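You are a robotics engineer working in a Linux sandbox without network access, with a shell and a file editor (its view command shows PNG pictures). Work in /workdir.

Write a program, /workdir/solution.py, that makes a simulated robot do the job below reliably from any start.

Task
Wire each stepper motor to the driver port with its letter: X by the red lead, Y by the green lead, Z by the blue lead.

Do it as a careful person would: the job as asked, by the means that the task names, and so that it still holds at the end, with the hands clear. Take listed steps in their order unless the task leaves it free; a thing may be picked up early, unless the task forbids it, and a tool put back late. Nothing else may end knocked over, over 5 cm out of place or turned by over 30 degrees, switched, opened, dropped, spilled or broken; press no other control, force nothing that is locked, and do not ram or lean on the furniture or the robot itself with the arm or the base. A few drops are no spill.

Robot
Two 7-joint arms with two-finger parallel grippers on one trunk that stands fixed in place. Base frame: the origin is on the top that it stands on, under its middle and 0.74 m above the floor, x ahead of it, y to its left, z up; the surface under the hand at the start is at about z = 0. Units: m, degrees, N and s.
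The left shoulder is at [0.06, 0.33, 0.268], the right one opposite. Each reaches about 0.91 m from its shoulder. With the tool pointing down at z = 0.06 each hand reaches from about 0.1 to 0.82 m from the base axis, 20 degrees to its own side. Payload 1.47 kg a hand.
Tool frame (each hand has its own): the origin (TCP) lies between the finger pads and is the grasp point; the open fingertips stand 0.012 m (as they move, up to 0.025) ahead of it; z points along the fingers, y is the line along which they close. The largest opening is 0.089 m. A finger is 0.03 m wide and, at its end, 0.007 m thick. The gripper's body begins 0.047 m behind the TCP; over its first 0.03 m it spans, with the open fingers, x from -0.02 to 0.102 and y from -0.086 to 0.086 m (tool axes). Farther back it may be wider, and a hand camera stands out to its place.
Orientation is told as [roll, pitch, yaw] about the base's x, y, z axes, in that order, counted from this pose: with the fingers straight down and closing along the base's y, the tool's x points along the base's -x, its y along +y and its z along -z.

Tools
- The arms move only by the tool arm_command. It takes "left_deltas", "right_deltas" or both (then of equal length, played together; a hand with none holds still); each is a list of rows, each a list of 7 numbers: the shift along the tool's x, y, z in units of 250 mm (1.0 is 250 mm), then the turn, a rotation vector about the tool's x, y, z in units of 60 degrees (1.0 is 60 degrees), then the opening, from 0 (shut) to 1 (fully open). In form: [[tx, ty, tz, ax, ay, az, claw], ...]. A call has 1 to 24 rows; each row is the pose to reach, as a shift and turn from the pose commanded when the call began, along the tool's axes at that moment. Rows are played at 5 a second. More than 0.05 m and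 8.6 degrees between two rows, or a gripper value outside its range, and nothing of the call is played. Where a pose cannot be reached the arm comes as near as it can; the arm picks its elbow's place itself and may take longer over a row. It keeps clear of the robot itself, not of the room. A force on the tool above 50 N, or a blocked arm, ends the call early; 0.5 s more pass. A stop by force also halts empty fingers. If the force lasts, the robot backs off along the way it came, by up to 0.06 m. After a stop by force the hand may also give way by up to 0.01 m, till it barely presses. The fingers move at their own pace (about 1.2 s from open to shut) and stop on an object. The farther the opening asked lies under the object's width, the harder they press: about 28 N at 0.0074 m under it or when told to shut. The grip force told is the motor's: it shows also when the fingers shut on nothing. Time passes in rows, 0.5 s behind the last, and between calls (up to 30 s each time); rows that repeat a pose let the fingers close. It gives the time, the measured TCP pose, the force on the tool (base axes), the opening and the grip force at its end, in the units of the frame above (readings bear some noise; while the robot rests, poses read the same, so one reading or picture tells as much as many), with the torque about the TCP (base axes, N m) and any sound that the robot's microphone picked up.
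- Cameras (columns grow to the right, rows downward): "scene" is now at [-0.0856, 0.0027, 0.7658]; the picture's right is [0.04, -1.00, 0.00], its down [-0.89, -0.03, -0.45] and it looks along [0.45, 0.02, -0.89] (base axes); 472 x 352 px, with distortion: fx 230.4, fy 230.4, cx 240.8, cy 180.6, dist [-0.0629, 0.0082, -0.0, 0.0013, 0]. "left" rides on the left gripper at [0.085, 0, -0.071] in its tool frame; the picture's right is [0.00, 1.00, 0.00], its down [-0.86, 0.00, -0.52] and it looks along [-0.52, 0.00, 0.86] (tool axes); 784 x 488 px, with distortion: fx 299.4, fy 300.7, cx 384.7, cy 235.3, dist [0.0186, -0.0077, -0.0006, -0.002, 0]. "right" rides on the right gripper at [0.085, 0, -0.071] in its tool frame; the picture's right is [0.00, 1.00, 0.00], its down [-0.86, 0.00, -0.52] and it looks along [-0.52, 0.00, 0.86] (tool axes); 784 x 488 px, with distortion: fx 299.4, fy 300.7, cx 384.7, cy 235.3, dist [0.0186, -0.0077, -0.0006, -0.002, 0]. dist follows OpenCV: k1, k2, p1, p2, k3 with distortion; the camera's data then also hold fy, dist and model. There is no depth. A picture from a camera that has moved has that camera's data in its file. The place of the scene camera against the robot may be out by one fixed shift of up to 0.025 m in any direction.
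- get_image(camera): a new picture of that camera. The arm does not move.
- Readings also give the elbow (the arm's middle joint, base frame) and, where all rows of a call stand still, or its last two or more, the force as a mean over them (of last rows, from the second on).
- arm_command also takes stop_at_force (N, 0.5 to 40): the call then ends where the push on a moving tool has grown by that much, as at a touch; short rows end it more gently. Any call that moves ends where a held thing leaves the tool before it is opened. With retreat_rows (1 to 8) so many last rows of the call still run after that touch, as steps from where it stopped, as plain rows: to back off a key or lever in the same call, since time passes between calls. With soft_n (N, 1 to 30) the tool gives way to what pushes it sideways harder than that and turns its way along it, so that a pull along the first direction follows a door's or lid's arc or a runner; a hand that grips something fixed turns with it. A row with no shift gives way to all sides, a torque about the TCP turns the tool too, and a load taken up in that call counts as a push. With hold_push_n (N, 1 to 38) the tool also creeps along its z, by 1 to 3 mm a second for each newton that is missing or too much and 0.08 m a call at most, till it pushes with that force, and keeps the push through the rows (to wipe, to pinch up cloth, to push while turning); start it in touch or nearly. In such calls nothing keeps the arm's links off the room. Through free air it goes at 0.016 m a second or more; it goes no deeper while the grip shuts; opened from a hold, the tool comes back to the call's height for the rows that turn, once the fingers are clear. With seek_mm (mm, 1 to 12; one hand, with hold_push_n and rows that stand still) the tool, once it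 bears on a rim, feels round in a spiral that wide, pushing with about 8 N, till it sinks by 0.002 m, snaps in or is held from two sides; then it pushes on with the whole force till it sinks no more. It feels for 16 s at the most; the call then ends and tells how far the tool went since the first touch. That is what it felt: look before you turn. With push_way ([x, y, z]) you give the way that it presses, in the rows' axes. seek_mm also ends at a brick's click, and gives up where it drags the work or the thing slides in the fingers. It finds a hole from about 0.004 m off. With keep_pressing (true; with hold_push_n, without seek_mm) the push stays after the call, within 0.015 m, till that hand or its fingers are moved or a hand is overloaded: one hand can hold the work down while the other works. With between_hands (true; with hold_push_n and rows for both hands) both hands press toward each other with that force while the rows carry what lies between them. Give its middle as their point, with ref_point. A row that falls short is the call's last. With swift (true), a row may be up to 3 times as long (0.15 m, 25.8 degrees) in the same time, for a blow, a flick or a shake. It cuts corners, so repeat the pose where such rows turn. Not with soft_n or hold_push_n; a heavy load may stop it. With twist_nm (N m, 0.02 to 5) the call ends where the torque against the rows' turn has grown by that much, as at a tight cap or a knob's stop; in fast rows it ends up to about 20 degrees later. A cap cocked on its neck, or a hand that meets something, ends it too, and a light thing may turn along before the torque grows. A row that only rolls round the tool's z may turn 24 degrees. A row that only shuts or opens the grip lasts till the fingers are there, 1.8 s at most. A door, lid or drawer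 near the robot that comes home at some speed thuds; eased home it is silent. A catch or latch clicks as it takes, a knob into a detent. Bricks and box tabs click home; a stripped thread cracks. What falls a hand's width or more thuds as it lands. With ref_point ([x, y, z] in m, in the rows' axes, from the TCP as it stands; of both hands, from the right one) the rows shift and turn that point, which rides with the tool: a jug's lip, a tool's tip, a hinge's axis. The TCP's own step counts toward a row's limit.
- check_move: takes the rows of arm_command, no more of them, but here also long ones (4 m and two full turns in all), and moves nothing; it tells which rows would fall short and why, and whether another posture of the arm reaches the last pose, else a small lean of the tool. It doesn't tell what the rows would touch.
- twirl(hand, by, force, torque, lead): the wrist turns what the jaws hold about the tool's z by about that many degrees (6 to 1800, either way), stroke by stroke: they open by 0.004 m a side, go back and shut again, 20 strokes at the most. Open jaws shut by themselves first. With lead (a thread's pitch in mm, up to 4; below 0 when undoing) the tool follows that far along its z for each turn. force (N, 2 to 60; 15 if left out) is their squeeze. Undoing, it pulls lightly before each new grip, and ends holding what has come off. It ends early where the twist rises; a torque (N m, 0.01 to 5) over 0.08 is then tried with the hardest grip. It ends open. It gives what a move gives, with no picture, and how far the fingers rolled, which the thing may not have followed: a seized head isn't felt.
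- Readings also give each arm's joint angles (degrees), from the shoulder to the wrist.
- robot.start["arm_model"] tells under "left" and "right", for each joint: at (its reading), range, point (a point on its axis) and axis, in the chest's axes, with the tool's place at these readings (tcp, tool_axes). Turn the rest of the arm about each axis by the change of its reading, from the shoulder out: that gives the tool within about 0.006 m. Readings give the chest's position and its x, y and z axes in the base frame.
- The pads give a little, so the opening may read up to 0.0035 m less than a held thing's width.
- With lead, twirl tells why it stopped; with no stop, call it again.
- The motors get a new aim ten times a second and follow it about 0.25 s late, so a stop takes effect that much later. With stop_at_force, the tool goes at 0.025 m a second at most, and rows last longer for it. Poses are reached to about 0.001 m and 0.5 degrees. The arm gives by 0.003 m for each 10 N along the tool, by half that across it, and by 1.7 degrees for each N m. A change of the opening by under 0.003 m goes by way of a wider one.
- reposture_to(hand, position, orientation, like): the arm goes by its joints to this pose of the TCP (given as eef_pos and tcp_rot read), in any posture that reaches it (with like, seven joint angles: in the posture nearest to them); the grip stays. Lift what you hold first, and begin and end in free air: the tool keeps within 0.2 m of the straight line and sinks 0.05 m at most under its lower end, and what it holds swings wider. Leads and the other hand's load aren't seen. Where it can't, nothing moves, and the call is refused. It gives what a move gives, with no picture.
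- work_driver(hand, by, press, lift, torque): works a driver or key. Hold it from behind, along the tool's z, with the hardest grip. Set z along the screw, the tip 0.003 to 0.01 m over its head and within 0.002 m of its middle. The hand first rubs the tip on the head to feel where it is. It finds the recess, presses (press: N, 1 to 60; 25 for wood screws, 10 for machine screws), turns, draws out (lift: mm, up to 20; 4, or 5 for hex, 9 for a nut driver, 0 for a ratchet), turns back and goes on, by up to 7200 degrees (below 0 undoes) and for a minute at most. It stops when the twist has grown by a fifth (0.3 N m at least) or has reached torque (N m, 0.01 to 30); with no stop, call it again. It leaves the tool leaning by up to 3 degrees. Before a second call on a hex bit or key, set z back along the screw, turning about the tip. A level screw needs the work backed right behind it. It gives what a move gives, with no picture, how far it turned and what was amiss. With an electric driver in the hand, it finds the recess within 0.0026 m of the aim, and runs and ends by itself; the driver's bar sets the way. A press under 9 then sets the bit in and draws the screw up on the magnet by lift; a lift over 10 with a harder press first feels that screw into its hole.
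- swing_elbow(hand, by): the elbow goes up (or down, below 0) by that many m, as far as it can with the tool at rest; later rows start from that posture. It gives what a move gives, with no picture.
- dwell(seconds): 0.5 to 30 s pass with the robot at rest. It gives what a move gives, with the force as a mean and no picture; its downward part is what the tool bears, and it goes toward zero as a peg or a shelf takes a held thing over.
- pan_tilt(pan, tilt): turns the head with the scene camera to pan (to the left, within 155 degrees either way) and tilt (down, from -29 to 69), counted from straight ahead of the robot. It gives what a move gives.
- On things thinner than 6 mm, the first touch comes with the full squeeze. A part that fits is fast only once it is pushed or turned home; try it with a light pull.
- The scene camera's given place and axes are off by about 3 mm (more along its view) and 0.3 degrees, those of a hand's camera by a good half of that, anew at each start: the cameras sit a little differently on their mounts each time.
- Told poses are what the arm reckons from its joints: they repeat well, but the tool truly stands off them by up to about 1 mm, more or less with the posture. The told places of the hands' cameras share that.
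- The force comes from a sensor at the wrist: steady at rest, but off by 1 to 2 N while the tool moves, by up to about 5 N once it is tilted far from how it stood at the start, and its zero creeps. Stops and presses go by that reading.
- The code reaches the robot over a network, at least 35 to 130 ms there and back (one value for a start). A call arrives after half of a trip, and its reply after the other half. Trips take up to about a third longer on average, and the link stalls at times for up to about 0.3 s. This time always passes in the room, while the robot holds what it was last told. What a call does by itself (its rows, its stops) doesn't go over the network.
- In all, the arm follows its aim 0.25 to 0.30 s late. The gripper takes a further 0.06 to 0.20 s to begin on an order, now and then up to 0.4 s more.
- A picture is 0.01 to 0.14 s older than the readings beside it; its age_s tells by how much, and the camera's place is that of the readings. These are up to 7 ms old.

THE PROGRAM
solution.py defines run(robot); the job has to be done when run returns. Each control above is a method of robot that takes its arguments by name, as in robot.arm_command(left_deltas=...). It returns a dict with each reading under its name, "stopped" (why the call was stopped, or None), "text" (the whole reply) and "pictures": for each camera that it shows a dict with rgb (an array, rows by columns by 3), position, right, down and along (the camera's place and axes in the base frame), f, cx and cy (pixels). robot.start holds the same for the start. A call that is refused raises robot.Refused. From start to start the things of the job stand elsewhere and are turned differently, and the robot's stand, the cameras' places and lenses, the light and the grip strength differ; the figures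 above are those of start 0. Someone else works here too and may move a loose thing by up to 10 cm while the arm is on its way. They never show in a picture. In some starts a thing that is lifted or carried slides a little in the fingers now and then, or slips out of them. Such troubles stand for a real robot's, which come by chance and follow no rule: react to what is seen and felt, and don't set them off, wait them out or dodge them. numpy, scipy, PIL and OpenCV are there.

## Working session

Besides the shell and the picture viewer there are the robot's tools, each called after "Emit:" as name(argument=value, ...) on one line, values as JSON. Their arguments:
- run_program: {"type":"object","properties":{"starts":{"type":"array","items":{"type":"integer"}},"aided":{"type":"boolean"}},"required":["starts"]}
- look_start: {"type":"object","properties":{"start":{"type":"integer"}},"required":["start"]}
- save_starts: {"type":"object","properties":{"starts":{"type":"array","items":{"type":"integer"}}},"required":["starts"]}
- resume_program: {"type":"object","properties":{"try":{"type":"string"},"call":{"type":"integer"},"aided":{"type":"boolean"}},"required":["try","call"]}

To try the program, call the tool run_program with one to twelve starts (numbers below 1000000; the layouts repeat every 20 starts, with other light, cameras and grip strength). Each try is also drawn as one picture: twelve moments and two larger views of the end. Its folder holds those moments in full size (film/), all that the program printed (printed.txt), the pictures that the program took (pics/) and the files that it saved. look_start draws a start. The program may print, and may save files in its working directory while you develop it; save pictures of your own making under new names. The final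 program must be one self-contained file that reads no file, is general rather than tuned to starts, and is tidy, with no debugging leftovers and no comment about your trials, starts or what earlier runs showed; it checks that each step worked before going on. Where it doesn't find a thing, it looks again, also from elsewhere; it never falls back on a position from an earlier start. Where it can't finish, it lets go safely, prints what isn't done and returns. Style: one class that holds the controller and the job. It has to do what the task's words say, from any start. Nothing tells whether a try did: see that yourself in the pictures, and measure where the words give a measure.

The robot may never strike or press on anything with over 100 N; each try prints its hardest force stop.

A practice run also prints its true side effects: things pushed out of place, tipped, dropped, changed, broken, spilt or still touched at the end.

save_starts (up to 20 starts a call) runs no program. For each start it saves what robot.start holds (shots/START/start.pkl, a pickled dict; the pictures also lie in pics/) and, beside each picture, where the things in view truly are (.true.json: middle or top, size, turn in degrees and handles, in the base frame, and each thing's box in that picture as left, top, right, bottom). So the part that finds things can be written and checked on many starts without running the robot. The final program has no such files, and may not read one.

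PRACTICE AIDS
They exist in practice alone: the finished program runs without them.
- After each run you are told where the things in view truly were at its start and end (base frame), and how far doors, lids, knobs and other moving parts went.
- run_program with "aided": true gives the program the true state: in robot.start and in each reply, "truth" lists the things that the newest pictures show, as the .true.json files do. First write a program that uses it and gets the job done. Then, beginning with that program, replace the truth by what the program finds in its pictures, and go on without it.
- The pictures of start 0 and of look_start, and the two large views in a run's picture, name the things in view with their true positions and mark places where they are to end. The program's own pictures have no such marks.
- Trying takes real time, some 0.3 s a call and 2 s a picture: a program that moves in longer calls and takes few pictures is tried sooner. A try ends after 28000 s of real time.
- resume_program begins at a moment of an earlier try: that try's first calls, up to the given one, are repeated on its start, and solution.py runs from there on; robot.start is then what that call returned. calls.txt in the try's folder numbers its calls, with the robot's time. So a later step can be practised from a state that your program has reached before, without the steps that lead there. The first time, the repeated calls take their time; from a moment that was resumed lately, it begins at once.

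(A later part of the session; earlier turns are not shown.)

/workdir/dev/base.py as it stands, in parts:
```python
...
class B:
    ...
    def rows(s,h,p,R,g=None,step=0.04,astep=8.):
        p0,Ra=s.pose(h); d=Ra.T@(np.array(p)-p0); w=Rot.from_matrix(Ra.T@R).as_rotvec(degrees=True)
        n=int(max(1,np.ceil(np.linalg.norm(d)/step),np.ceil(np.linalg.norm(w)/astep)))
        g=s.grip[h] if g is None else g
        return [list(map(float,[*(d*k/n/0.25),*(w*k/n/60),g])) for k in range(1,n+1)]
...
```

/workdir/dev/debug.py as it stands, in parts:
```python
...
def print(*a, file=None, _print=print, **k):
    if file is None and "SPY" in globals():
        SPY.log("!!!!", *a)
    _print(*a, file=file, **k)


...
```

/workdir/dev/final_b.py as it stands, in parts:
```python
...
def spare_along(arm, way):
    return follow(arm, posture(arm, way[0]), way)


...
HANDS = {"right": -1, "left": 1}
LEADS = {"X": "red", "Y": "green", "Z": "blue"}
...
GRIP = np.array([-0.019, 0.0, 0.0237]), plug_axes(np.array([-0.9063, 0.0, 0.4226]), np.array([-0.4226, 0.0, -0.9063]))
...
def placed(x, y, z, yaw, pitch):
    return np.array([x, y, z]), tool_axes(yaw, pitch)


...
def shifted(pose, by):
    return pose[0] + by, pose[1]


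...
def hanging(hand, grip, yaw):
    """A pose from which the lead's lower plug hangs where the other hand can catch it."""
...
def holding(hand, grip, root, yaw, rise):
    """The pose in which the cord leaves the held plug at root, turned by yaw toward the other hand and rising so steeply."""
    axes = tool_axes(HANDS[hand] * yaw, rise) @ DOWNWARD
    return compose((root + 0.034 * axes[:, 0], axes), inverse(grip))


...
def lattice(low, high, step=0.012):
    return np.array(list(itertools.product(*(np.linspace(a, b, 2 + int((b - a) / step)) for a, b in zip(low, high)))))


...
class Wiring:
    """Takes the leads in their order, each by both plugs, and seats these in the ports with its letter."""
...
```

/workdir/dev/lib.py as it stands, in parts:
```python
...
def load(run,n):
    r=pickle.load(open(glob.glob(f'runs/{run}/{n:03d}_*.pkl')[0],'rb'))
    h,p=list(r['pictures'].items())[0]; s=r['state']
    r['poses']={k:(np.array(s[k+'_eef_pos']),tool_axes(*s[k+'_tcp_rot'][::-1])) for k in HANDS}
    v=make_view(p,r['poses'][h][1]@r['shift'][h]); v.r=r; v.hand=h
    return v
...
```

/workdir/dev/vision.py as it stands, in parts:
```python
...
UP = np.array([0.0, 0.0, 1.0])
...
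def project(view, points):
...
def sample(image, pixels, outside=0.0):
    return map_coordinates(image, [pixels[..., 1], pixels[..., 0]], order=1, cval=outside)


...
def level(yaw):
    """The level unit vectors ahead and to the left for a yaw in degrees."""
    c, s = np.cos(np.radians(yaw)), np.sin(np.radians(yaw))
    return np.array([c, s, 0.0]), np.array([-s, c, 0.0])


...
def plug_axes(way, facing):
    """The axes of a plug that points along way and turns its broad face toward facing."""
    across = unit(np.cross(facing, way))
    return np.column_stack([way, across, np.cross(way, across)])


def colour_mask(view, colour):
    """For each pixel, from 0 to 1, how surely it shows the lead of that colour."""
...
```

Emit:
run_program(starts=[260,263,264,266,267,270,271,273,275,277,278,279])

```text
start 260: the program ran to its end; ended at 1354 s after 823 calls; force stops 0; side effects: mt green a is still touched; mt green is still touched; picture: runs/033_start260/film.png
truly, at the start (base frame, m): red motor lead middle [0.287, -0.311, 0.003]; red plug middle [0.383, -0.228, 0.007], turned -61.0 degrees; red plug middle [0.408, -0.273, 0.007], turned -61.0 degrees; green motor lead middle [0.274, 0.045, 0.036]; green plug middle [0.343, -0.047, 0.007], turned -176.0 degrees; green plug middle [0.29, -0.055, 0.008], turned -173.0 degrees; blue motor lead middle [0.255, 0.358, 0.003]; blue plug middle [0.382, 0.359, 0.007], turned -101.0 degrees; blue plug middle [0.372, 0.308, 0.007], turned -101.0 degrees; stepper driver unit middle [0.287, 0.078, 0.017], turned 91.0 degrees; dry box hood middle [0.235, -0.41, 0.1], turned 165.0 degrees; humidity gauge middle [0.42, -0.415, 0.01], turned 90.0 degrees; motor test rig middle [0.198, 0.069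, 0.036], turned 89.0 degrees; desiccant pod middle [0.415, -0.505, 0.009], turned 90.0 degrees
truly, at the end (base frame, m): red motor lead middle [0.211, 0.107, 0.146]; red plug middle [0.281, 0.015, 0.04], turned 91.0 degrees; red plug middle [0.194, 0.221, 0.046], turned 90.0 degrees; green motor lead middle [0.472, -0.084, 0.368]; green plug middle [0.485, -0.143, 0.304], turned 70.0 degrees; green plug middle [0.47, -0.085, 0.211], turned 61.0 degrees; blue motor lead middle [0.255, 0.358, 0.003]; blue plug middle [0.382, 0.359, 0.007], turned -101.0 degrees; blue plug middle [0.372, 0.308, 0.007], turned -101.0 degrees; stepper driver unit middle [0.287, 0.078, 0.017], turned 91.0 degrees; motor test rig middle [0.198, 0.069, 0.036], turned 89.0 degrees
Setback: the green plug is not where it was expected.
Setback: the green plug is not where it was expected.
Setback: the green plug is not where it was expected.
Setback: the green plug is not where it was expected.
Setback: a move was stopped.
Setback: the green plug is not where it was expected.
Setback: the green plug is not where it was expected.
Setback: the green plug is not where it was expected.
Setback: no part of the green lead lies free to be taken.
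Setback: no part of the green lead lies free to be taken.
Setback: no part of the green lead lies free to be taken.
Setback: no part of the green lead lies free to be taken.
Setback: the fingers missed the lead.
Setback: no part of the green lead lies free to be taken.
Setback: no part of the green lead lies free to be taken.
Setback: no part of the green lead lies free to be taken.
Setback: no part of the green lead lies free to be taken.
Setback: no part of the green lead lies free to be taken.
Setback: no part of the green lead lies free to be taken.
Setback: no part of the green lead lies free to be taken.
Setback: no part of the green lead lies free to be taken.
Setback: no part of the green lead lies free to be taken.
Setback: no part of the green lead lies free to be taken.
Setback: no part of the green lead lies free to be taken.
Setback: no part of the green lead lies free to be taken.
Setback: no part of the green lead lies free to be taken.
Setback: no part of the green lead lies free to be taken.
Setback: no part of the green lead lies free to be taken.
Setback: no part of the green lead lies free to be taken.
Setback: no part of the green lead lies free to be taken.
Setback: no part of the green lead lies free to be taken.
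Setback: no part of the green lead lies free to be taken.
Setback: no part of the green lead lies free to be taken.
Setback: no part of the green lead lies free to be taken.
Setback: no part of the green lead lies free to be taken.
Setback: no part of the green lead lies free to be taken.
Setback: no part of the green lead lies free to be taken.
Setback: no part of the green lead lies free to be taken.
Setback: no part of the green lead lies free to be taken.
Setback: no part of the green lead lies free to be taken.
Not done: the green lead is not in the motor's Y port.
Not done: the green lead is not in the driver's Y port.
Not done: the blue lead is not in the motor's Z port.
Not done: the blue lead is not in the driver's Z port.

start 263: the program ran to its end; ended at 995 s after 687 calls; force stops 0; side effects: none; picture: runs/033_start263/film.png
truly, at the start (base frame, m): red motor lead middle [0.256, -0.129, 0.003]; red plug middle [0.383, -0.1, 0.007], turned -108.0 degrees; red plug middle [0.367, -0.149, 0.007], turned -108.0 degrees; green motor lead middle [0.396, 0.091, 0.003]; green plug middle [0.456, -0.021, 0.007], turned -164.0 degrees; green plug middle [0.406, -0.036, 0.007], turned -164.0 degrees; blue motor lead middle [0.333, 0.349, 0.003]; blue plug middle [0.455, 0.313, 0.007], turned -118.0 degrees; blue plug middle [0.43, 0.267, 0.007], turned -118.0 degrees; stepper driver unit middle [0.297, 0.081, 0.017], turned 93.0 degrees; dry box hood middle [0.235, -0.41, 0.1], turned 165.0 degrees; humidity gauge middle [0.42, -0.415, 0.01], turned 90.0 degrees; motor test rig middle [0.194, 0.076, 0.036], turned 87.0 degrees
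truly, at the end (base frame, m): red motor lead middle [0.236, 0.123, 0.062]; red plug middle [0.194, 0.228, 0.046], turned 88.0 degrees; red plug middle [0.293, 0.018, 0.04], turned 93.0 degrees; green motor lead middle [0.193, 0.061, 0.094]; green plug middle [0.182, -0.021, 0.046], turned 87.0 degrees; green plug middle [0.292, 0.06, 0.04], turned 93.0 degrees; blue motor lead middle [0.232, 0.095, 0.161]; blue plug middle [0.289, 0.102, 0.04], turned 92.0 degrees; blue plug middle [0.188, 0.104, 0.046], turned 88.0 degrees; stepper driver unit middle [0.297, 0.081, 0.017], turned 93.0 degrees; motor test rig middle [0.194, 0.076, 0.036], turned 87.0 degrees
All three motors are wired.

start 264: the program ran to its end; ended at 1171 s after 798 calls; force stops 0; side effects: none; picture: runs/033_start264/film.png
truly, at the start (base frame, m): red motor lead middle [0.201, -0.167, 0.003]; red plug middle [0.326, -0.203, 0.007], turned -126.0 degrees; red plug middle [0.295, -0.245, 0.007], turned -126.0 degrees; green motor lead middle [0.387, 0.099, 0.003]; green plug middle [0.453, -0.009, 0.007], turned -160.0 degrees; green plug middle [0.404, -0.027, 0.007], turned -160.0 degrees; blue motor lead middle [0.269, 0.273, 0.003]; blue plug middle [0.374, 0.298, 0.007], turned -64.0 degrees; blue plug middle [0.397, 0.251, 0.007], turned -64.0 degrees; stepper driver unit middle [0.29, 0.065, 0.017], turned 90.0 degrees; motor test rig middle [0.189, 0.073, 0.036], turned 85.0 degrees; dry box hood middle [0.235, -0.41, 0.1], turned 165.0 degrees; humidity gauge middle [0.42, -0.415, 0.01], turned 90.0 degrees
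truly, at the end (base frame, m): red motor lead middle [0.195, 0.109, 0.116]; red plug middle [0.283, 0.002, 0.04], turned 90.0 degrees; red plug middle [0.197, 0.225, 0.046], turned 85.0 degrees; green motor lead middle [0.183, 0.048, 0.107]; green plug middle [0.173, -0.023, 0.046], turned 84.0 degrees; green plug middle [0.283, 0.044, 0.04], turned 90.0 degrees; blue motor lead middle [0.223, 0.029, 0.117]; blue plug middle [0.283, 0.086, 0.039], turned 90.0 degrees; blue plug middle [0.185, 0.101, 0.046], turned 85.0 degrees; stepper driver unit middle [0.29, 0.065, 0.017], turned 90.0 degrees; motor test rig middle [0.189, 0.073, 0.036], turned 85.0 degrees
Setback: the plug did not snap home.
Setback: the plug did not snap home.
Setback: the plug did not snap home.
All three motors are wired.

start 266: the program ran to its end; ended at 1286 s after 890 calls; force stops 0; side effects: none; picture: runs/033_start266/film.png
truly, at the start (base frame, m): red motor lead middle [0.179, -0.205, 0.003]; red plug middle [0.303, -0.182, 0.007], turned -91.0 degrees; red plug middle [0.302, -0.234, 0.007], turned -91.0 degrees; green motor lead middle [0.459, 0.059, 0.003]; green plug middle [0.43, -0.065, 0.007], turned 155.0 degrees; green plug middle [0.383, -0.043, 0.007], turned 155.0 degrees; blue motor lead middle [0.293, 0.261, 0.003]; blue plug middle [0.413, 0.266, 0.007], turned -88.0 degrees; blue plug middle [0.415, 0.214, 0.007], turned -88.0 degrees; stepper driver unit middle [0.296, 0.065, 0.017], turned 89.0 degrees; dry box hood middle [0.235, -0.41, 0.1], turned 165.0 degrees; humidity gauge middle [0.42, -0.415, 0.01], turned 90.0 degrees; motor test rig middle [0.193, 0.065, 0.036], turned 85.0 degrees; desiccant pod middle [0.415,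 -0.505, 0.009], turned 90.0 degrees
truly, at the end (base frame, m): red motor lead middle [0.222, 0.103, 0.147]; red plug middle [0.287, 0.002, 0.04], turned 90.0 degrees; red plug middle [0.198, 0.217, 0.046], turned 85.0 degrees; green motor lead middle [0.25, -0.006, 0.089]; green plug middle [0.288, 0.043, 0.04], turned 90.0 degrees; green plug middle [0.178, -0.032, 0.046], turned 85.0 degrees; blue motor lead middle [0.237, 0.052, 0.151]; blue plug middle [0.289, 0.086, 0.039], turned 89.0 degrees; blue plug middle [0.188, 0.092, 0.046], turned 86.0 degrees; stepper driver unit middle [0.296, 0.064, 0.017], turned 89.0 degrees; motor test rig middle [0.193, 0.065, 0.036], turned 85.0 degrees
Setback: the plug did not snap home.
Setback: a plug slipped out of the fingers.
Setback: a plug slid in the fingers.
All three motors are wired.

start 267: the program ran to its end; ended at 1163 s after 771 calls; force stops 0; side effects: none; picture: runs/033_start267/film.png
truly, at the start (base frame, m): red motor lead middle [0.297, -0.155, 0.003]; red plug middle [0.425, -0.142, 0.007], turned -102.0 degrees; red plug middle [0.415, -0.193, 0.007], turned -102.0 degrees; green motor lead middle [0.377, 0.064, 0.003]; green plug middle [0.43, -0.039, 0.007], turned -148.0 degrees; green plug middle [0.386, -0.067, 0.007], turned -148.0 degrees; blue motor lead middle [0.29, 0.292, 0.003]; blue plug middle [0.4, 0.341, 0.007], turned -67.0 degrees; blue plug middle [0.42, 0.293, 0.007], turned -67.0 degrees; stepper driver unit middle [0.307, 0.076, 0.017], turned 85.0 degrees; motor test rig middle [0.199, 0.068, 0.036], turned 90.0 degrees; humidity gauge middle [0.42, -0.415, 0.01], turned 90.0 degrees; dry box hood middle [0.235, -0.41, 0.1], turned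 165.0 degrees
truly, at the end (base frame, m): red motor lead middle [0.191, 0.099, 0.109]; red plug middle [0.293, 0.014, 0.04], turned 85.0 degrees; red plug middle [0.193, 0.22, 0.046], turned 91.0 degrees; green motor lead middle [0.268, 0.015, 0.087]; green plug middle [0.298, 0.055, 0.04], turned 85.0 degrees; green plug middle [0.192, -0.03, 0.046], turned 90.0 degrees; blue motor lead middle [0.232, 0.089, 0.161]; blue plug middle [0.192, 0.095, 0.046], turned 90.0 degrees; blue plug middle [0.302, 0.097, 0.039], turned 85.0 degrees; stepper driver unit middle [0.307, 0.076, 0.017], turned 85.0 degrees; motor test rig middle [0.199, 0.068, 0.036], turned 90.0 degrees
Setback: the hanging plug would not sit in the fingers.
Setback: the hanging plug would not sit in the fingers.
Setback: a plug does not show in its port.
All three motors are wired.

start 270: the program ran to its end; ended at 1219 s after 799 calls; force stops 0; side effects: none; picture: runs/033_start270/film.png
truly, at the start (base frame, m): red motor lead middle [0.302, -0.168, 0.003]; red plug middle [0.426, -0.195, 0.007], turned -114.0 degrees; red plug middle [0.405, -0.243, 0.007], turned -114.0 degrees; green motor lead middle [0.386, 0.181, 0.003]; green plug middle [0.461, 0.079, 0.007], turned -155.0 degrees; green plug middle [0.414, 0.057, 0.007], turned -155.0 degrees; blue motor lead middle [0.257, 0.294, 0.003]; blue plug middle [0.36, 0.34, 0.007], turned -58.0 degrees; blue plug middle [0.388, 0.296, 0.007], turned -58.0 degrees; stepper driver unit middle [0.293, 0.084, 0.017], turned 95.0 degrees; motor test rig middle [0.196, 0.077, 0.036], turned 89.0 degrees; humidity gauge middle [0.42, -0.415, 0.01], turned 90.0 degrees; dry box hood middle [0.235, -0.41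, 0.1], turned 165.0 degrees
truly, at the end (base frame, m): red motor lead middle [0.189, 0.105, 0.112]; red plug middle [0.291, 0.021, 0.04], turned 95.0 degrees; red plug middle [0.193, 0.229, 0.047], turned 89.0 degrees; green motor lead middle [0.249, 0.028, 0.088]; green plug middle [0.288, 0.063, 0.04], turned 95.0 degrees; green plug middle [0.186, -0.02, 0.046], turned 88.0 degrees; blue motor lead middle [0.232, 0.042, 0.124]; blue plug middle [0.283, 0.105, 0.04], turned 95.0 degrees; blue plug middle [0.19, 0.104, 0.046], turned 89.0 degrees; humidity gauge middle [0.42, -0.415, 0.01], turned 90.0 degrees; dry box hood middle [0.235, -0.41, 0.1], turned 165.0 degrees; stepper driver unit middle [0.293, 0.084, 0.017], turned 95.0 degrees
Setback: a plug slipped out of the fingers.
Setback: the hanging plug would not sit in the fingers.
Setback: a plug slipped out of the fingers.
Setback: a plug slipped out of the fingers.
All three motors are wired.

start 271: the program ran to its end; ended at 1708 s after 1160 calls; force stops 0; side effects: none; picture: runs/033_start271/film.png
truly, at the start (base frame, m): red motor lead middle [0.326, -0.18, 0.003]; red plug middle [0.439, -0.123, 0.007], turned -75.0 degrees; red plug middle [0.452, -0.173, 0.007], turned -75.0 degrees; green motor lead middle [0.411, 0.088, 0.003]; green plug middle [0.444, -0.035, 0.007], turned -177.0 degrees; green plug middle [0.392, -0.037, 0.007], turned -177.0 degrees; blue motor lead middle [0.262, 0.264, 0.003]; blue plug middle [0.367, 0.254, 0.007], turned -80.0 degrees; blue plug middle [0.376, 0.203, 0.007], turned -80.0 degrees; stepper driver unit middle [0.306, 0.082, 0.017], turned 96.0 degrees; motor test rig middle [0.207, 0.073, 0.036], turned 90.0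 degrees; dry box hood middle [0.235, -0.41, 0.1], turned 165.0 degrees
truly, at the end (base frame, m): red motor lead middle [0.222, 0.109, 0.082]; red plug middle [0.2, 0.225, 0.046], turned 90.0 degrees; red plug middle [0.306, 0.019, 0.04], turned 97.0 degrees; green motor lead middle [0.233, 0.044, 0.1]; green plug middle [0.302, 0.06, 0.04], turned 95.0 degrees; green plug middle [0.2, -0.024, 0.046], turned 90.0 degrees; blue motor lead middle [0.225, 0.05, 0.136]; blue plug middle [0.2, 0.1, 0.046], turned 89.0 degrees; blue plug middle [0.297, 0.102, 0.04], turned 96.0 degrees; stepper driver unit middle [0.306, 0.082, 0.017], turned 96.0 degrees; motor test rig middle [0.207, 0.073, 0.036], turned 90.0 degrees
Setback: a plug slipped out of the fingers.
Setback: a plug slipped out of the fingers.
Setback: a plug slid in the fingers.
Setback: a plug slid in the fingers.
Setback: a plug slipped out of the fingers.
Setback: a plug sits badly in the fingers.
Setback: a plug slipped out of the fingers.
Setback: a plug slid in the fingers.
All three motors are wired.

start 273: the program ran to its end; ended at 1017 s after 692 calls; force stops 0; side effects: none; picture: runs/033_start273/film.png
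truly, at the start (base frame, m): red motor lead middle [0.2, -0.191, 0.003]; red plug middle [0.32, -0.148, 0.007], turned -82.0 degrees; red plug middle [0.327, -0.2, 0.007], turned -82.0 degrees; green motor lead middle [0.416, 0.088, 0.003]; green plug middle [0.417, -0.039, 0.007], turned 169.0 degrees; green plug middle [0.366, -0.029, 0.007], turned 169.0 degrees; blue motor lead middle [0.327, 0.277, 0.003]; blue plug middle [0.453, 0.261, 0.007], turned -109.0 degrees; blue plug middle [0.436, 0.212, 0.007], turned -109.0 degrees; stepper driver unit middle [0.292, 0.078, 0.017], turned 87.0 degrees; motor test rig middle [0.196, 0.069, 0.036], turned 92.0 degrees; dry box hood middle [0.235, -0.41, 0.1], turned 165.0 degrees; humidity gauge middle [0.42, -0.415, 0.01], turned 90.0 degrees
truly, at the end (base frame, m): red motor lead middle [0.183, 0.097, 0.097]; red plug middle [0.282, 0.015, 0.04], turned 88.0 degrees; red plug middle [0.183, 0.22, 0.046], turned 93.0 degrees; green motor lead middle [0.186, 0.047, 0.078]; green plug middle [0.284, 0.057, 0.04], turned 86.0 degrees; green plug middle [0.193, -0.029, 0.046], turned 92.0 degrees; blue motor lead middle [0.22, 0.132, 0.152]; blue plug middle [0.188, 0.096, 0.046], turned 91.0 degrees; blue plug middle [0.286, 0.099, 0.04], turned 87.0 degrees; humidity gauge middle [0.42, -0.415, 0.01], turned 90.0 degrees; dry box hood middle [0.235, -0.41, 0.1], turned 165.0 degrees; stepper driver unit middle [0.292, 0.078, 0.017], turned 87.0 degrees
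Setback: a move was stopped.
All three motors are wired.

start 275: the program ran to its end; ended at 1045 s after 698 calls; force stops 0; side effects: none; picture: runs/033_start275/film.png
truly, at the start (base frame, m): red motor lead middle [0.227, -0.167, 0.003]; red plug middle [0.356, -0.166, 0.007], turned -107.0 degrees; red plug middle [0.341, -0.216, 0.007], turned -107.0 degrees; green motor lead middle [0.378, 0.002, 0.003]; green plug middle [0.339, -0.102, 0.007], turned 165.0 degrees; green plug middle [0.289, -0.089, 0.007], turned 165.0 degrees; blue motor lead middle [0.271, 0.282, 0.003]; blue plug middle [0.383, 0.325, 0.007], turned -70.0 degrees; blue plug middle [0.401, 0.276, 0.007], turned -70.0 degrees; stepper driver unit middle [0.307, 0.051, 0.017], turned 83.0 degrees; motor test rig middle [0.202, 0.061, 0.036], turned 91.0 degrees; dry box hood middle [0.235, -0.41, 0.1], turned 165.0 degrees; humidity gauge middle [0.42, -0.415, 0.01], turned 90.0 degrees
truly, at the end (base frame, m): red motor lead middle [0.205, 0.095, 0.127]; red plug middle [0.292, -0.01, 0.04], turned 84.0 degrees; red plug middle [0.192, 0.213, 0.046], turned 92.0 degrees; green motor lead middle [0.249, -0.039, 0.135]; green plug middle [0.297, 0.031, 0.04], turned 83.0 degrees; green plug middle [0.197, -0.037, 0.046], turned 90.0 degrees; blue motor lead middle [0.239, 0.035, 0.143]; blue plug middle [0.302, 0.073, 0.039], turned 83.0 degrees; blue plug middle [0.195, 0.088, 0.046], turned 91.0 degrees; stepper driver unit middle [0.307, 0.051, 0.017], turned 83.0 degrees; motor test rig middle [0.202, 0.061, 0.036], turned 91.0 degrees
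All three motors are wired.

start 277: the program ran to its end; ended at 1045 s after 700 calls; force stops 0; side effects: none; picture: runs/033_start277/film.png
truly, at the start (base frame, m): red motor lead middle [0.226, -0.142, 0.003]; red plug middle [0.347, -0.105, 0.007], turned -84.0 degrees; red plug middle [0.352, -0.157, 0.007], turned -85.0 degrees; green motor lead middle [0.366, 0.123, 0.003]; green plug middle [0.442, 0.026, 0.007], turned -146.0 degrees; green plug middle [0.399, -0.003, 0.007], turned -146.0 degrees; blue motor lead middle [0.296, 0.275, 0.003]; blue plug middle [0.396, 0.301, 0.007], turned -59.0 degrees; blue plug middle [0.423, 0.256, 0.007], turned -59.0 degrees; stepper driver unit middle [0.29, 0.065, 0.017], turned 90.0 degrees; motor test rig middle [0.191, 0.078, 0.036], turned 85.0 degrees; dry box hood middle [0.235, -0.41, 0.1], turned 165.0 degrees; humidity gauge middle [0.42, -0.415, 0.01], turned 90.0 degrees
truly, at the end (base frame, m): red motor lead middle [0.206, 0.111, 0.08]; red plug middle [0.198, 0.23, 0.046], turned 85.0 degrees; red plug middle [0.283, 0.002, 0.04], turned 91.0 degrees; green motor lead middle [0.221, 0.0, 0.16]; green plug middle [0.175, -0.019, 0.046], turned 85.0 degrees; green plug middle [0.283, 0.044, 0.04], turned 90.0 degrees; blue motor lead middle [0.241, 0.043, 0.14]; blue plug middle [0.283, 0.086, 0.039], turned 90.0 degrees; blue plug middle [0.187, 0.106, 0.046], turned 85.0 degrees; stepper driver unit middle [0.29, 0.065, 0.017], turned 90.0 degrees; motor test rig middle [0.191, 0.078, 0.036], turned 85.0 degrees
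All three motors are wired.

start 278: the program ran to its end; ended at 1168 s after 778 calls; force stops 0; side effects: none; picture: runs/033_start278/film.png
truly, at the start (base frame, m): red motor lead middle [0.293, -0.179, 0.003]; red plug middle [0.394, -0.102, 0.007], turned -64.0 degrees; red plug middle [0.416, -0.149, 0.007], turned -64.0 degrees; green motor lead middle [0.355, 0.145, 0.003]; green plug middle [0.426, 0.04, 0.007], turned -157.0 degrees; green plug middle [0.378, 0.02, 0.007], turned -157.0 degrees; blue motor lead middle [0.262, 0.259, 0.004]; blue plug middle [0.378, 0.284, 0.007], turned -77.0 degrees; blue plug middle [0.39, 0.234, 0.007], turned -77.0 degrees; stepper driver unit middle [0.287, 0.045, 0.017], turned 87.0 degrees; motor test rig middle [0.192, 0.048, 0.036], turned 93.0 degrees; dry box hood middle [0.235, -0.41, 0.1], turned 165.0 degrees; humidity gauge middle [0.42, -0.415, 0.01], turned 90.0 degrees
truly, at the end (base frame, m): red motor lead middle [0.191, 0.08, 0.074]; red plug middle [0.179, 0.199, 0.046], turned 93.0 degrees; red plug middle [0.277, -0.018, 0.04], turned 88.0 degrees; green motor lead middle [0.179, 0.024, 0.083]; green plug middle [0.19, -0.05, 0.046], turned 91.0 degrees; green plug middle [0.279, 0.024, 0.04], turned 87.0 degrees; blue motor lead middle [0.225, 0.02, 0.14]; blue plug middle [0.28, 0.067, 0.04], turned 87.0 degrees; blue plug middle [0.185, 0.074, 0.046], turned 93.0 degrees; stepper driver unit middle [0.287, 0.045, 0.017], turned 87.0 degrees; motor test rig middle [0.192, 0.048, 0.036], turned 93.0 degrees
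Setback: a plug slipped out of the fingers.
Setback: the blue plug is not where it was expected.
All three motors are wired.

start 279: the program ran to its end; ended at 1046 s after 706 calls; force stops 0; side effects: none; picture: runs/033_start279/film.png
truly, at the start (base frame, m): red motor lead middle [0.328, -0.203, 0.003]; red plug middle [0.437, -0.138, 0.007], turned -71.0 degrees; red plug middle [0.454, -0.187, 0.007], turned -71.0 degrees; green motor lead middle [0.35, 0.052, 0.003]; green plug middle [0.382, -0.062, 0.007], turned -163.0 degrees; green plug middle [0.332, -0.077, 0.007], turned -163.0 degrees; blue motor lead middle [0.315, 0.313, 0.003]; blue plug middle [0.427, 0.372, 0.007], turned -74.0 degrees; blue plug middle [0.441, 0.322, 0.007], turned -74.0 degrees; stepper driver unit middle [0.287, 0.05, 0.017], turned 84.0 degrees; motor test rig middle [0.19, 0.065, 0.036], turned 90.0 degrees; dry box hood middle [0.235, -0.41, 0.1], turned 165.0 degrees
truly, at the end (base frame, m): red motor lead middle [0.177, 0.089, 0.091]; red plug middle [0.274, -0.012, 0.04], turned 85.0 degrees; red plug middle [0.183, 0.216, 0.046], turned 91.0 degrees; green motor lead middle [0.254, -0.033, 0.139]; green plug middle [0.278, 0.029, 0.04], turned 84.0 degrees; green plug middle [0.183, -0.034, 0.046], turned 89.0 degrees; blue motor lead middle [0.224, 0.072, 0.161]; blue plug middle [0.282, 0.072, 0.039], turned 84.0 degrees; blue plug middle [0.183, 0.092, 0.046], turned 90.0 degrees; stepper driver unit middle [0.287, 0.05, 0.017], turned 84.0 degrees; motor test rig middle [0.19, 0.065, 0.036], turned 90.0 degrees
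Setback: the plug did not snap home.
Setback: a move was stopped.
All three motors are wired.
```

View /workdir/runs/033_start260/film.png

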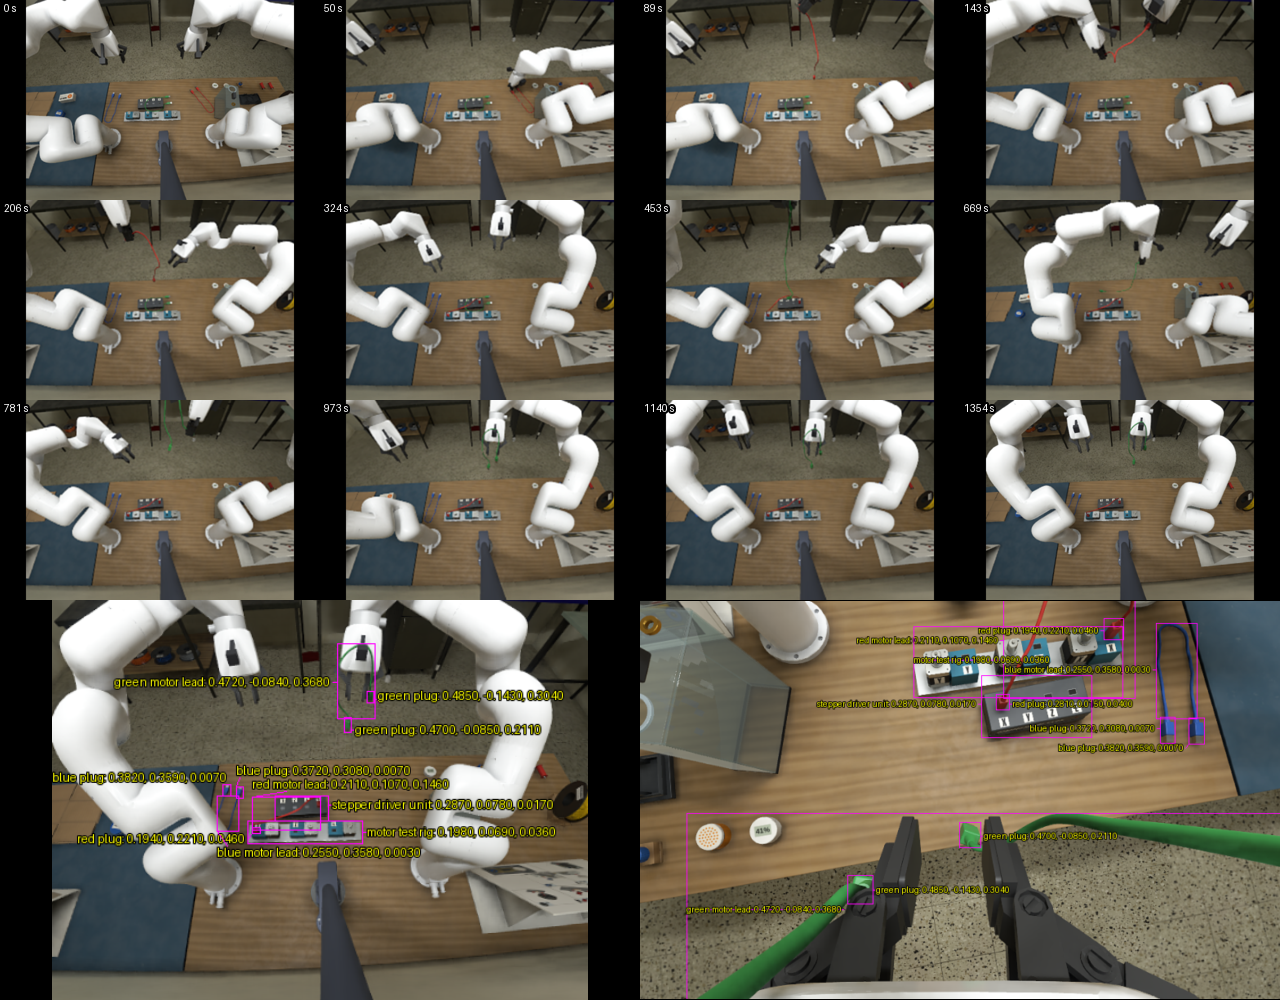

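```bash
cd /workdir; ls runs/033_start260/pics/*.png | xargs -n1 basename | tr '\n' ' '; head -5 runs/033_start260/calls.txt; grep -n get_image runs/033_start260/calls.txt | cut -c1-80 | sed -n 22,70p
```

```text
000_left.png 000_right.png 000_scene.png 008_right.png 009_left.png 041_right.png 045_right.png 050_right.png 094_left.png 097_left.png 108_left.png 111_left.png 115_left.png 170_right.png 173_right.png 184_right.png 187_right.png 190_right.png 217_right.png 218_left.png 224_left.png 241_right.png 242_left.png 247_right.png 273_right.png 274_left.png 297_left.png 301_left.png 304_left.png 340_right.png 343_right.png 356_right.png 359_right.png 375_right.png 379_right.png 388_right.png 392_right.png 435_right.png 436_left.png 458_left.png 461_left.png 464_left.png 501_right.png 504_right.png 516_right.png 519_right.png 522_right.png 561_left.png 564_left.png 572_left.png 575_left.png 607_left.png 610_left.png 655_right.png 656_left.png 661_right.png 662_left.png 667_right.png 668_left.png 673_right.png 674_left.png 679_right.png 680_left.png 724_right.png 725_left.png 730_right.png 731_left.png 736_right.png 737_left.png 742_right.png 743_left.png 749_right.png 750_left.png 755_right.png 756_left.png 761_right.png 762_left.png 767_right.png 768_left.png 773_right.png 774_left.png 779_right.png 780_left.png 786_right.png 787_left.png 792_right.png 793_left.png 798_right.png 799_left.png 804_right.png 805_left.png 810_right.png 811_left.png 816_right.png 817_left.png 822_right.png 823_left.png 828_right.png 829_left.png 835_right.png 836_left.png 841_right.png 842_left.png 847_right.png 848_left.png 853_right.png 854_left.png 859_right.png 860_left.png 865_right.png 866_left.png 872_right.png 873_left.png 878_right.png 879_left.png 884_right.png 885_left.png 1 2.8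 s reposture_to
2 2.9 s check_move
3 3.7 s arm_command
4 6.6 s reposture_to
5 6.7 s check_move
237:237 329.8 s get_image
238:238 329.9 s get_image
260:260 358.9 s get_image
263:263 364.9 s get_image
266:266 369.1 s get_image
300:300 421.3 s get_image
303:303 423.1 s get_image
315:315 444.9 s get_image
318:318 450.6 s get_image
333:333 476.2 s get_image
336:336 482.0 s get_image
345:345 502.0 s get_image
348:348 507.8 s get_image
389:389 592.6 s get_image
390:390 592.7 s get_image
410:410 641.1 s get_image
413:413 647.2 s get_image
416:416 651.4 s get_image
451:451 705.8 s get_image
454:454 708.4 s get_image
466:466 721.3 s get_image
469:469 723.8 s get_image
472:472 725.4 s get_image
509:509 789.2 s get_image
512:512 794.7 s get_image
520:520 814.1 s get_image
523:523 819.8 s get_image
553:553 885.4 s get_image
556:556 891.0 s get_image
599:599 986.4 s get_image
600:600 986.5 s get_image
605:605 991.7 s get_image
606:606 991.8 s get_image
611:611 1002.0 s get_image
612:612 1002.1 s get_image
617:617 1015.2 s get_image
618:618 1015.3 s get_image
623:623 1020.5 s get_image
624:624 1020.6 s get_image
666:666 1104.1 s get_image
667:667 1104.2 s get_image
672:672 1117.4 s get_image
673:673 1117.5 s get_image
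678:678 1122.8 s get_image
679:679 1122.9 s get_image
684:684 1133.2 s get_image
685:685 1133.3 s get_image
690:690 1146.4 s get_image
691:691 1146.5 s get_image
```

```bash
cd /workdir && cat > dev/pn.py <<'E'
import sys,cv2,numpy as np
out=sys.argv[1]; cols=int(sys.argv[2]); k=float(sys.argv[3]); d=sys.argv[4]; ims=[]
import glob
for f in sys.argv[5:]:
    f=glob.glob(f'runs/{d}/pics/{f}_*.png')[0]
    im=cv2.resize(cv2.imread(f),None,fx=k,fy=k,interpolation=cv2.INTER_AREA)
    cv2.putText(im,f.split('/')[-1][:-4],(5,15),0,0.5,(0,255,255),1); ims.append(im)
while len(ims)%cols: ims.append(ims[0]*0)
cv2.imwrite(out,np.vstack([np.hstack(ims[i:i+cols]) for i in range(0,len(ims),cols)]))
E
python3 dev/pn.py view/a.png 4 0.6 033_start260 273 304 340 343 356 359 375 379 388 392 435 436 464 501 504 516 519 522 561 564 572 575 607 610
```

```text
(no output)
```

View /workdir/view/a.png

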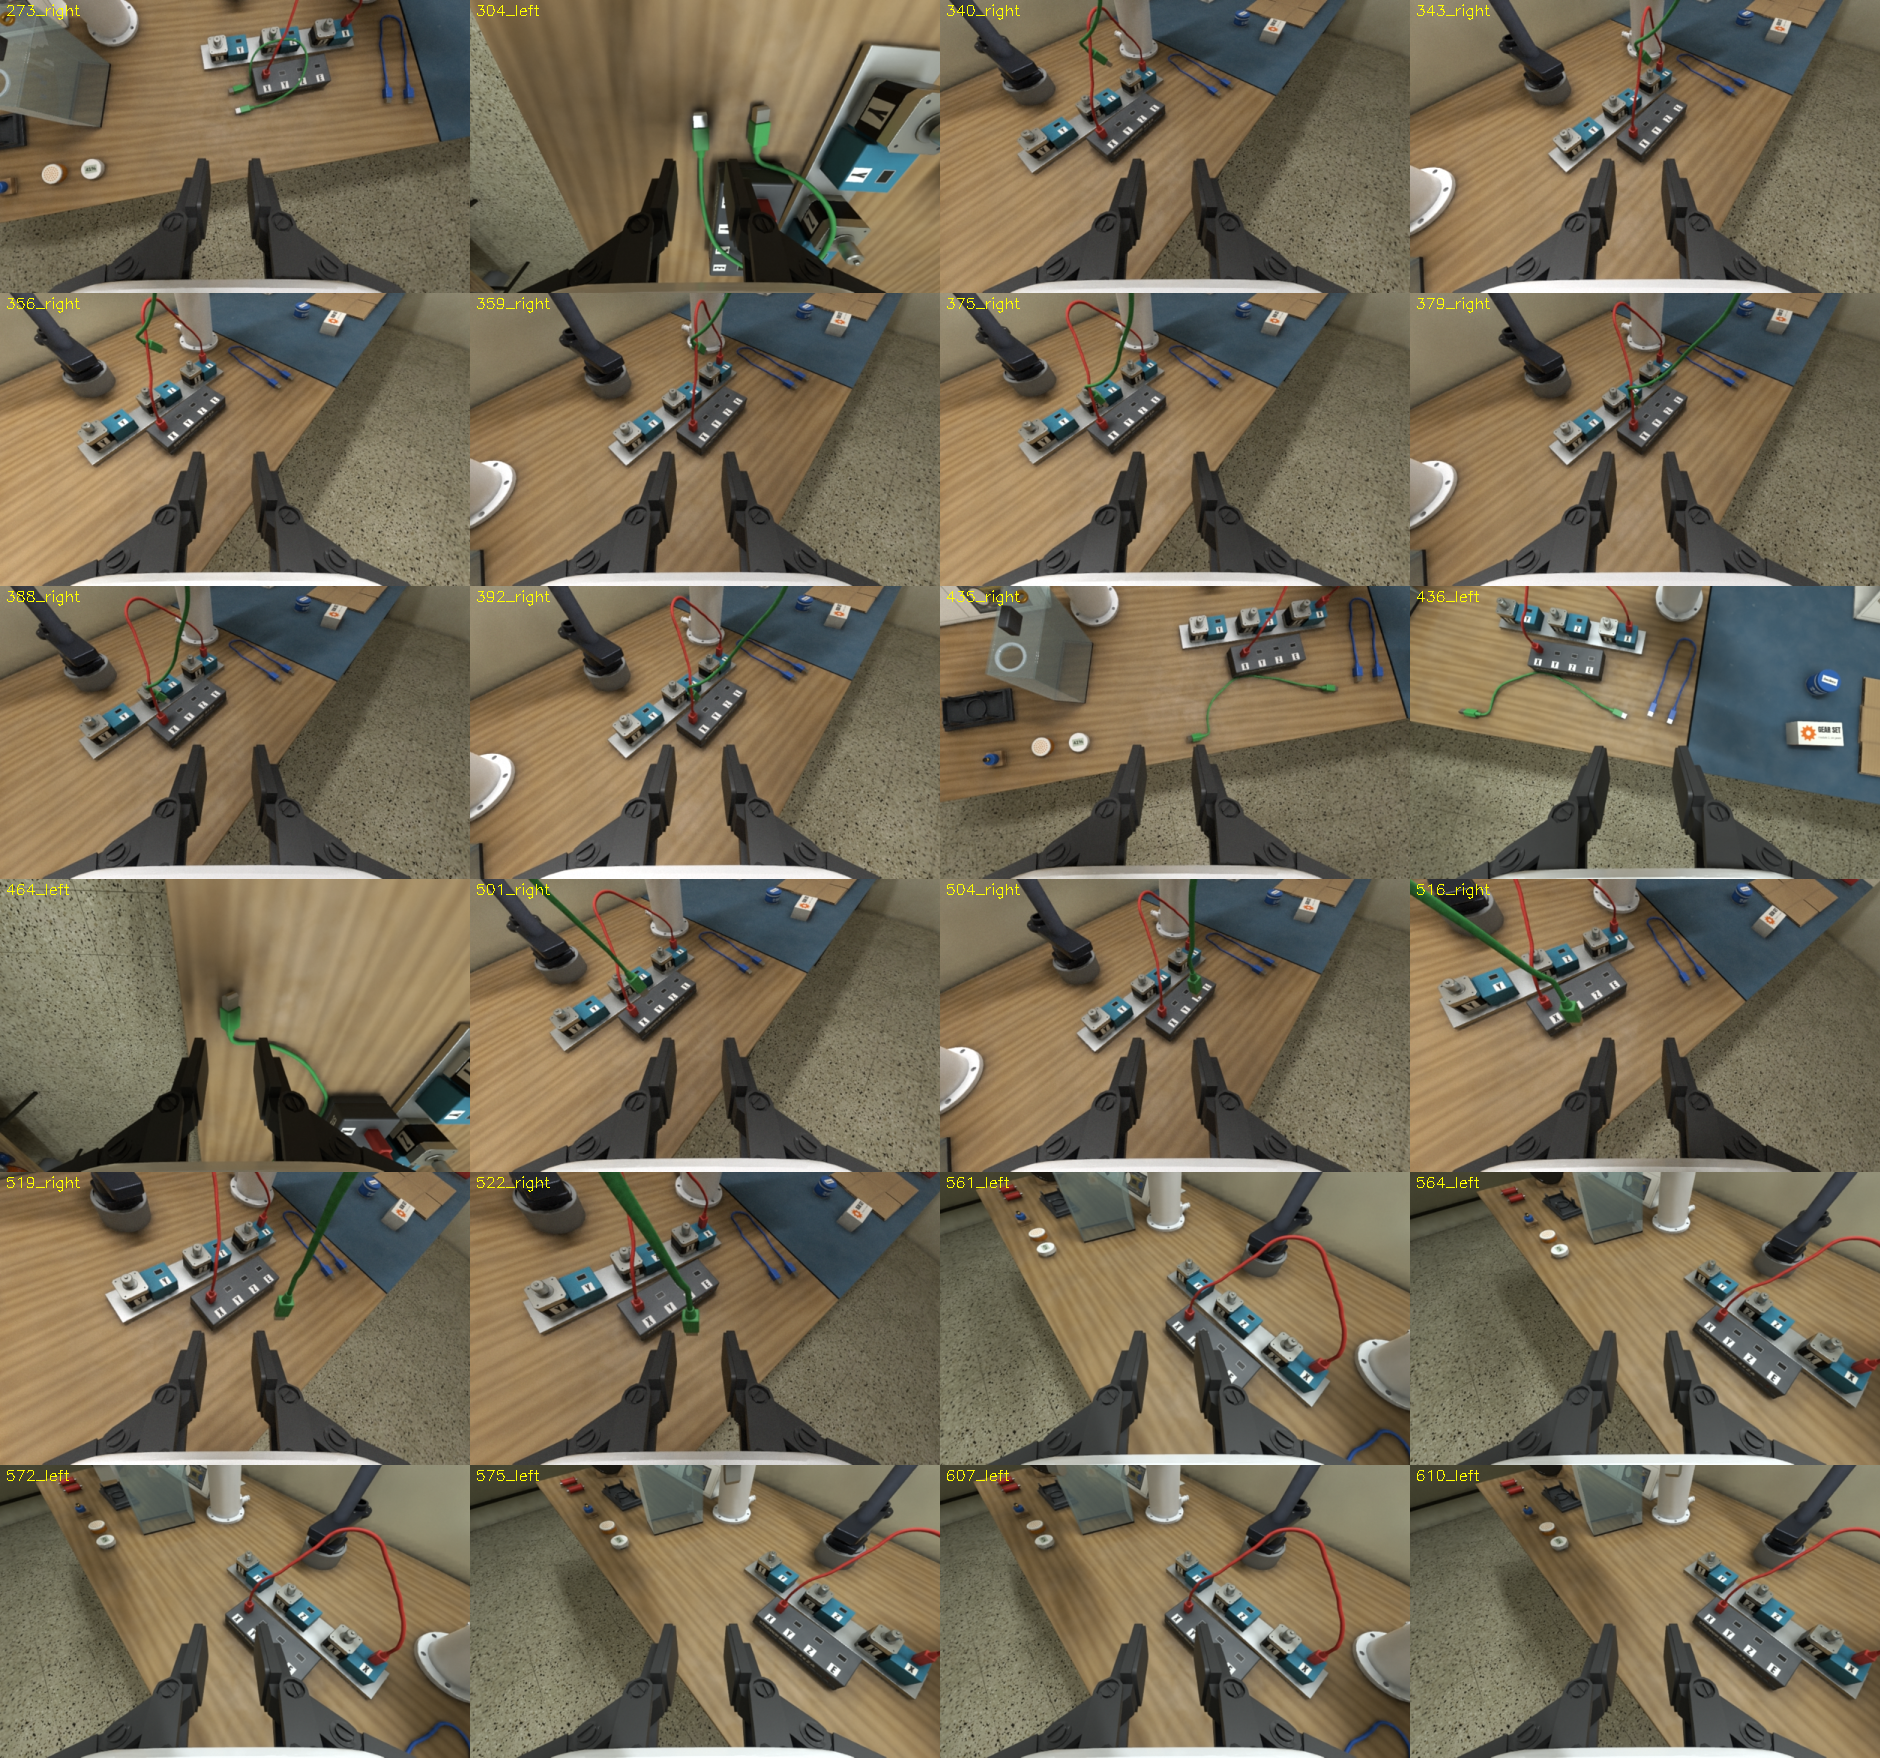

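```bash
cd /workdir && cat > dev/t51.py <<'E'
exec(open('dev/lib.py').read())
d='runs/032_start240'
steps=pickle.load(open(d+'/steps.dat','rb'))
J=Wiring.__new__(Wiring); vars(J).update(pickle.loads(list(steps.values())[1]))
for hand,side in HANDS.items():
    for yaw in (0,-30,-50,-70,-90,-110):
        print(hand,yaw,[ (p,z,round(spare_along(J.arms[hand],[placed(0.41,0.06,0.35,side*yaw,10),placed(0.41,0.06-0.05*side,z,side*yaw,p)]))) for p in (-60,-75,-85) for z in (0.22,0.28,0.35)])
    for grip in (GRIP,(np.array([0.0115,0,0.0215]),plug_axes(np.array([1.,0,0]),-UP)),(np.array([-0.0115,0,0.0215]),plug_axes(np.array([-1.,0,0]),-UP))):
        print(hand,'far',[ (e,[round(spare_along(J.arms[hand],[hanging(hand,grip,e),shifted(hanging(hand,grip,e),o)])) for o in ([0.08,0,0.05],[0.1,0,0.08],[0.05,0,0.1])]) for e in (130,165,100)])
        print(hand,'down',[round(spare_along(J.arms[hand],[holding(hand,grip,[0.4,y0,0.4],90,25),holding(hand,grip,[0.4,y1,0.03],90,25)])) for y0,y1 in ((-0.08*side,0.2*side),(0.06-0.13*side,0.06+0.13*side))])
def over(J,letter,views):
    row = J.rows["driver"]
    top = row.middle + lattice((-0.05, -0.08, 0.003), (0.005, 0.08, 0.02), 0.004) @ np.array([*level(row.yaw), UP])
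    seen = np.min([sample(colour_mask(view, LEADS[letter]), project(view, top)) for view in views], axis=0)
    return int(np.sum(seen > 0.5))
for d in sorted(glob.glob('runs/03[012]_*')):
    steps=pickle.load(open(d+'/steps.dat','rb'))
    J=Wiring.__new__(Wiring); vars(J).update(pickle.loads(list(steps.values())[1]))
    fs=sorted(glob.glob(d+'/*survey*.pkl')); out=[]
    for a,b in list(zip(fs[::2],fs[1::2]))[:(3 if '032' in d else 1)]:
        views=[load(d[5:],int(f.split('/')[-1][:3])) for f in (a,b)]
        out.append([over(J,L,views) for L in LEADS])
    print(d[5:],out,end='; ')
E
time python3 dev/t51.py
```

```text
right 0 [(-60, 0.22, 36), (-60, 0.28, 35), (-60, 0.35, 35), (-75, 0.22, 36), (-75, 0.28, 35), (-75, 0.35, 35), (-85, 0.22, 36), (-85, 0.28, 35), (-85, 0.35, 35)]
right -30 [(-60, 0.22, 33), (-60, 0.28, 33), (-60, 0.35, 33), (-75, 0.22, 33), (-75, 0.28, 33), (-75, 0.35, 33), (-85, 0.22, 21), (-85, 0.28, 28), (-85, 0.35, 33)]
right -50 [(-60, 0.22, 14), (-60, 0.28, 14), (-60, 0.35, 14), (-75, 0.22, 12), (-75, 0.28, 14), (-75, 0.35, 14), (-85, 0.22, 0), (-85, 0.28, 6), (-85, 0.35, 14)]
right -70 [(-60, 0.22, 0), (-60, 0.28, 0), (-60, 0.35, 0), (-75, 0.22, 0), (-75, 0.28, 0), (-75, 0.35, 0), (-85, 0.22, 0), (-85, 0.28, 0), (-85, 0.35, 0)]
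right -90 [(-60, 0.22, 0), (-60, 0.28, 0), (-60, 0.35, 6), (-75, 0.22, 0), (-75, 0.28, 2), (-75, 0.35, 3), (-85, 0.22, 0), (-85, 0.28, 0), (-85, 0.35, 3)]
right -110 [(-60, 0.22, 21), (-60, 0.28, 26), (-60, 0.35, 32), (-75, 0.22, 24), (-75, 0.28, 28), (-75, 0.35, 32), (-85, 0.22, 25), (-85, 0.28, 28), (-85, 0.35, 32)]
right far [(130, [25, 22, 20]), (165, [25, 22, 19]), (100, [24, 0, 10])]
right down [33, 0]
right far [(130, [28, 25, 25]), (165, [27, 23, 23]), (100, [26, 21, 22])]
right down [19, 13]
right far [(130, [21, 0, 0]), (165, [21, 0, 0]), (100, [3, 0, 0])]
right down [19, 14]
left 0 [(-60, 0.22, 34), (-60, 0.28, 34), (-60, 0.35, 34), (-75, 0.22, 32), (-75, 0.28, 33), (-75, 0.35, 34), (-85, 0.22, 30), (-85, 0.28, 31), (-85, 0.35, 34)]
left -30 [(-60, 0.22, 28), (-60, 0.28, 28), (-60, 0.35, 28), (-75, 0.22, 21), (-75, 0.28, 24), (-75, 0.35, 28), (-85, 0.22, 11), (-85, 0.28, 20), (-85, 0.35, 24)]
left -50 [(-60, 0.22, 8), (-60, 0.28, 6), (-60, 0.35, 7), (-75, 0.22, 0), (-75, 0.28, 5), (-75, 0.35, 3), (-85, 0.22, 0), (-85, 0.28, 0), (-85, 0.35, 1)]
left -70 [(-60, 0.22, 0), (-60, 0.28, 0), (-60, 0.35, 0), (-75, 0.22, 0), (-75, 0.28, 0), (-75, 0.35, 0), (-85, 0.22, 0), (-85, 0.28, 0), (-85, 0.35, 0)]
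left -90 [(-60, 0.22, 7), (-60, 0.28, 12), (-60, 0.35, 18), (-75, 0.22, 11), (-75, 0.28, 16), (-75, 0.35, 18), (-85, 0.22, 12), (-85, 0.28, 15), (-85, 0.35, 18)]
left -110 [(-60, 0.22, 32), (-60, 0.28, 34), (-60, 0.35, 34), (-75, 0.22, 34), (-75, 0.28, 34), (-75, 0.35, 34), (-85, 0.22, 34), (-85, 0.28, 34), (-85, 0.35, 34)]
left far [(130, [25, 22, 20]), (165, [25, 22, 20]), (100, [24, 0, 10])]
left down [33, 32]
left far [(130, [28, 25, 25]), (165, [27, 23, 23]), (100, [26, 21, 22])]
left down [19, 18]
left far [(130, [21, 0, 0]), (165, [21, 0, 0]), (100, [3, 0, 0])]
left down [19, 18]
030_start200 [[0, 115, 0]]; 030_start201 [[0, 0, 0]]; 030_start202 [[0, 0, 0]]; 030_start203 [[0, 0, 0]]; 030_start204 [[0, 0, 0]]; 030_start205 [[0, 0, 0]]; 030_start206 [[0, 0, 0]]; 030_start207 [[0, 0, 0]]; 030_start208 [[0, 0, 0]]; 030_start209 [[0, 0, 0]]; 030_start210 [[0, 0, 0]]; 030_start211 [[0, 0, 0]]; 031_start212 [[0, 0, 0]]; 031_start213 [[0, 0, 0]]; 031_start214 [[0, 0, 0]]; 031_start215 [[0, 0, 0]]; 031_start216 [[0, 0, 0]]; 031_start217 [[0, 0, 0]]; 031_start218 [[0, 0, 0]]; 031_start219 [[0, 0, 0]]; 031_start223 [[0, 0, 0]]; 031_start224 [[0, 0, 0]]; 031_start226 [[0, 0, 0]]; 031_start230 [[0, 0, 0]]; 032_start240 [[0, 120, 0], [119, 116, 0], [123, 133, 0]]; 032_start241 [[0, 0, 0], [105, 0, 0], [106, 121, 0]]; 032_start242 [[0, 0, 0], [129, 0, 0], [130, 134, 0]]; 032_start244 [[0, 0, 0], [114, 0, 0], [115, 144, 0]]; 032_start245 [[0, 0, 0], [120, 0, 0], [72, 264, 0]]; 032_start247 [[0, 0, 0], [119, 0, 0], [125, 143, 0]]; 032_start248 [[0, 0, 0], [124, 0, 0], [127, 139, 0]]; 032_start249 [[0, 0, 0], [126, 0, 0], [128, 131, 0]]; 032_start250 [[0, 0, 0], [127, 0, 0], [124, 116, 0]]; 032_start252 [[0, 0, 0], [121, 0, 0], [119, 129, 0]]; 032_start254 [[0, 0, 0], [115, 0, 0],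 [100, 174, 0]]; 032_start256 [[0, 0, 0], [130, 0, 0], [125, 147, 0]]; 
real	0m3.177s
user	0m3.119s
sys	0m0.175s
```

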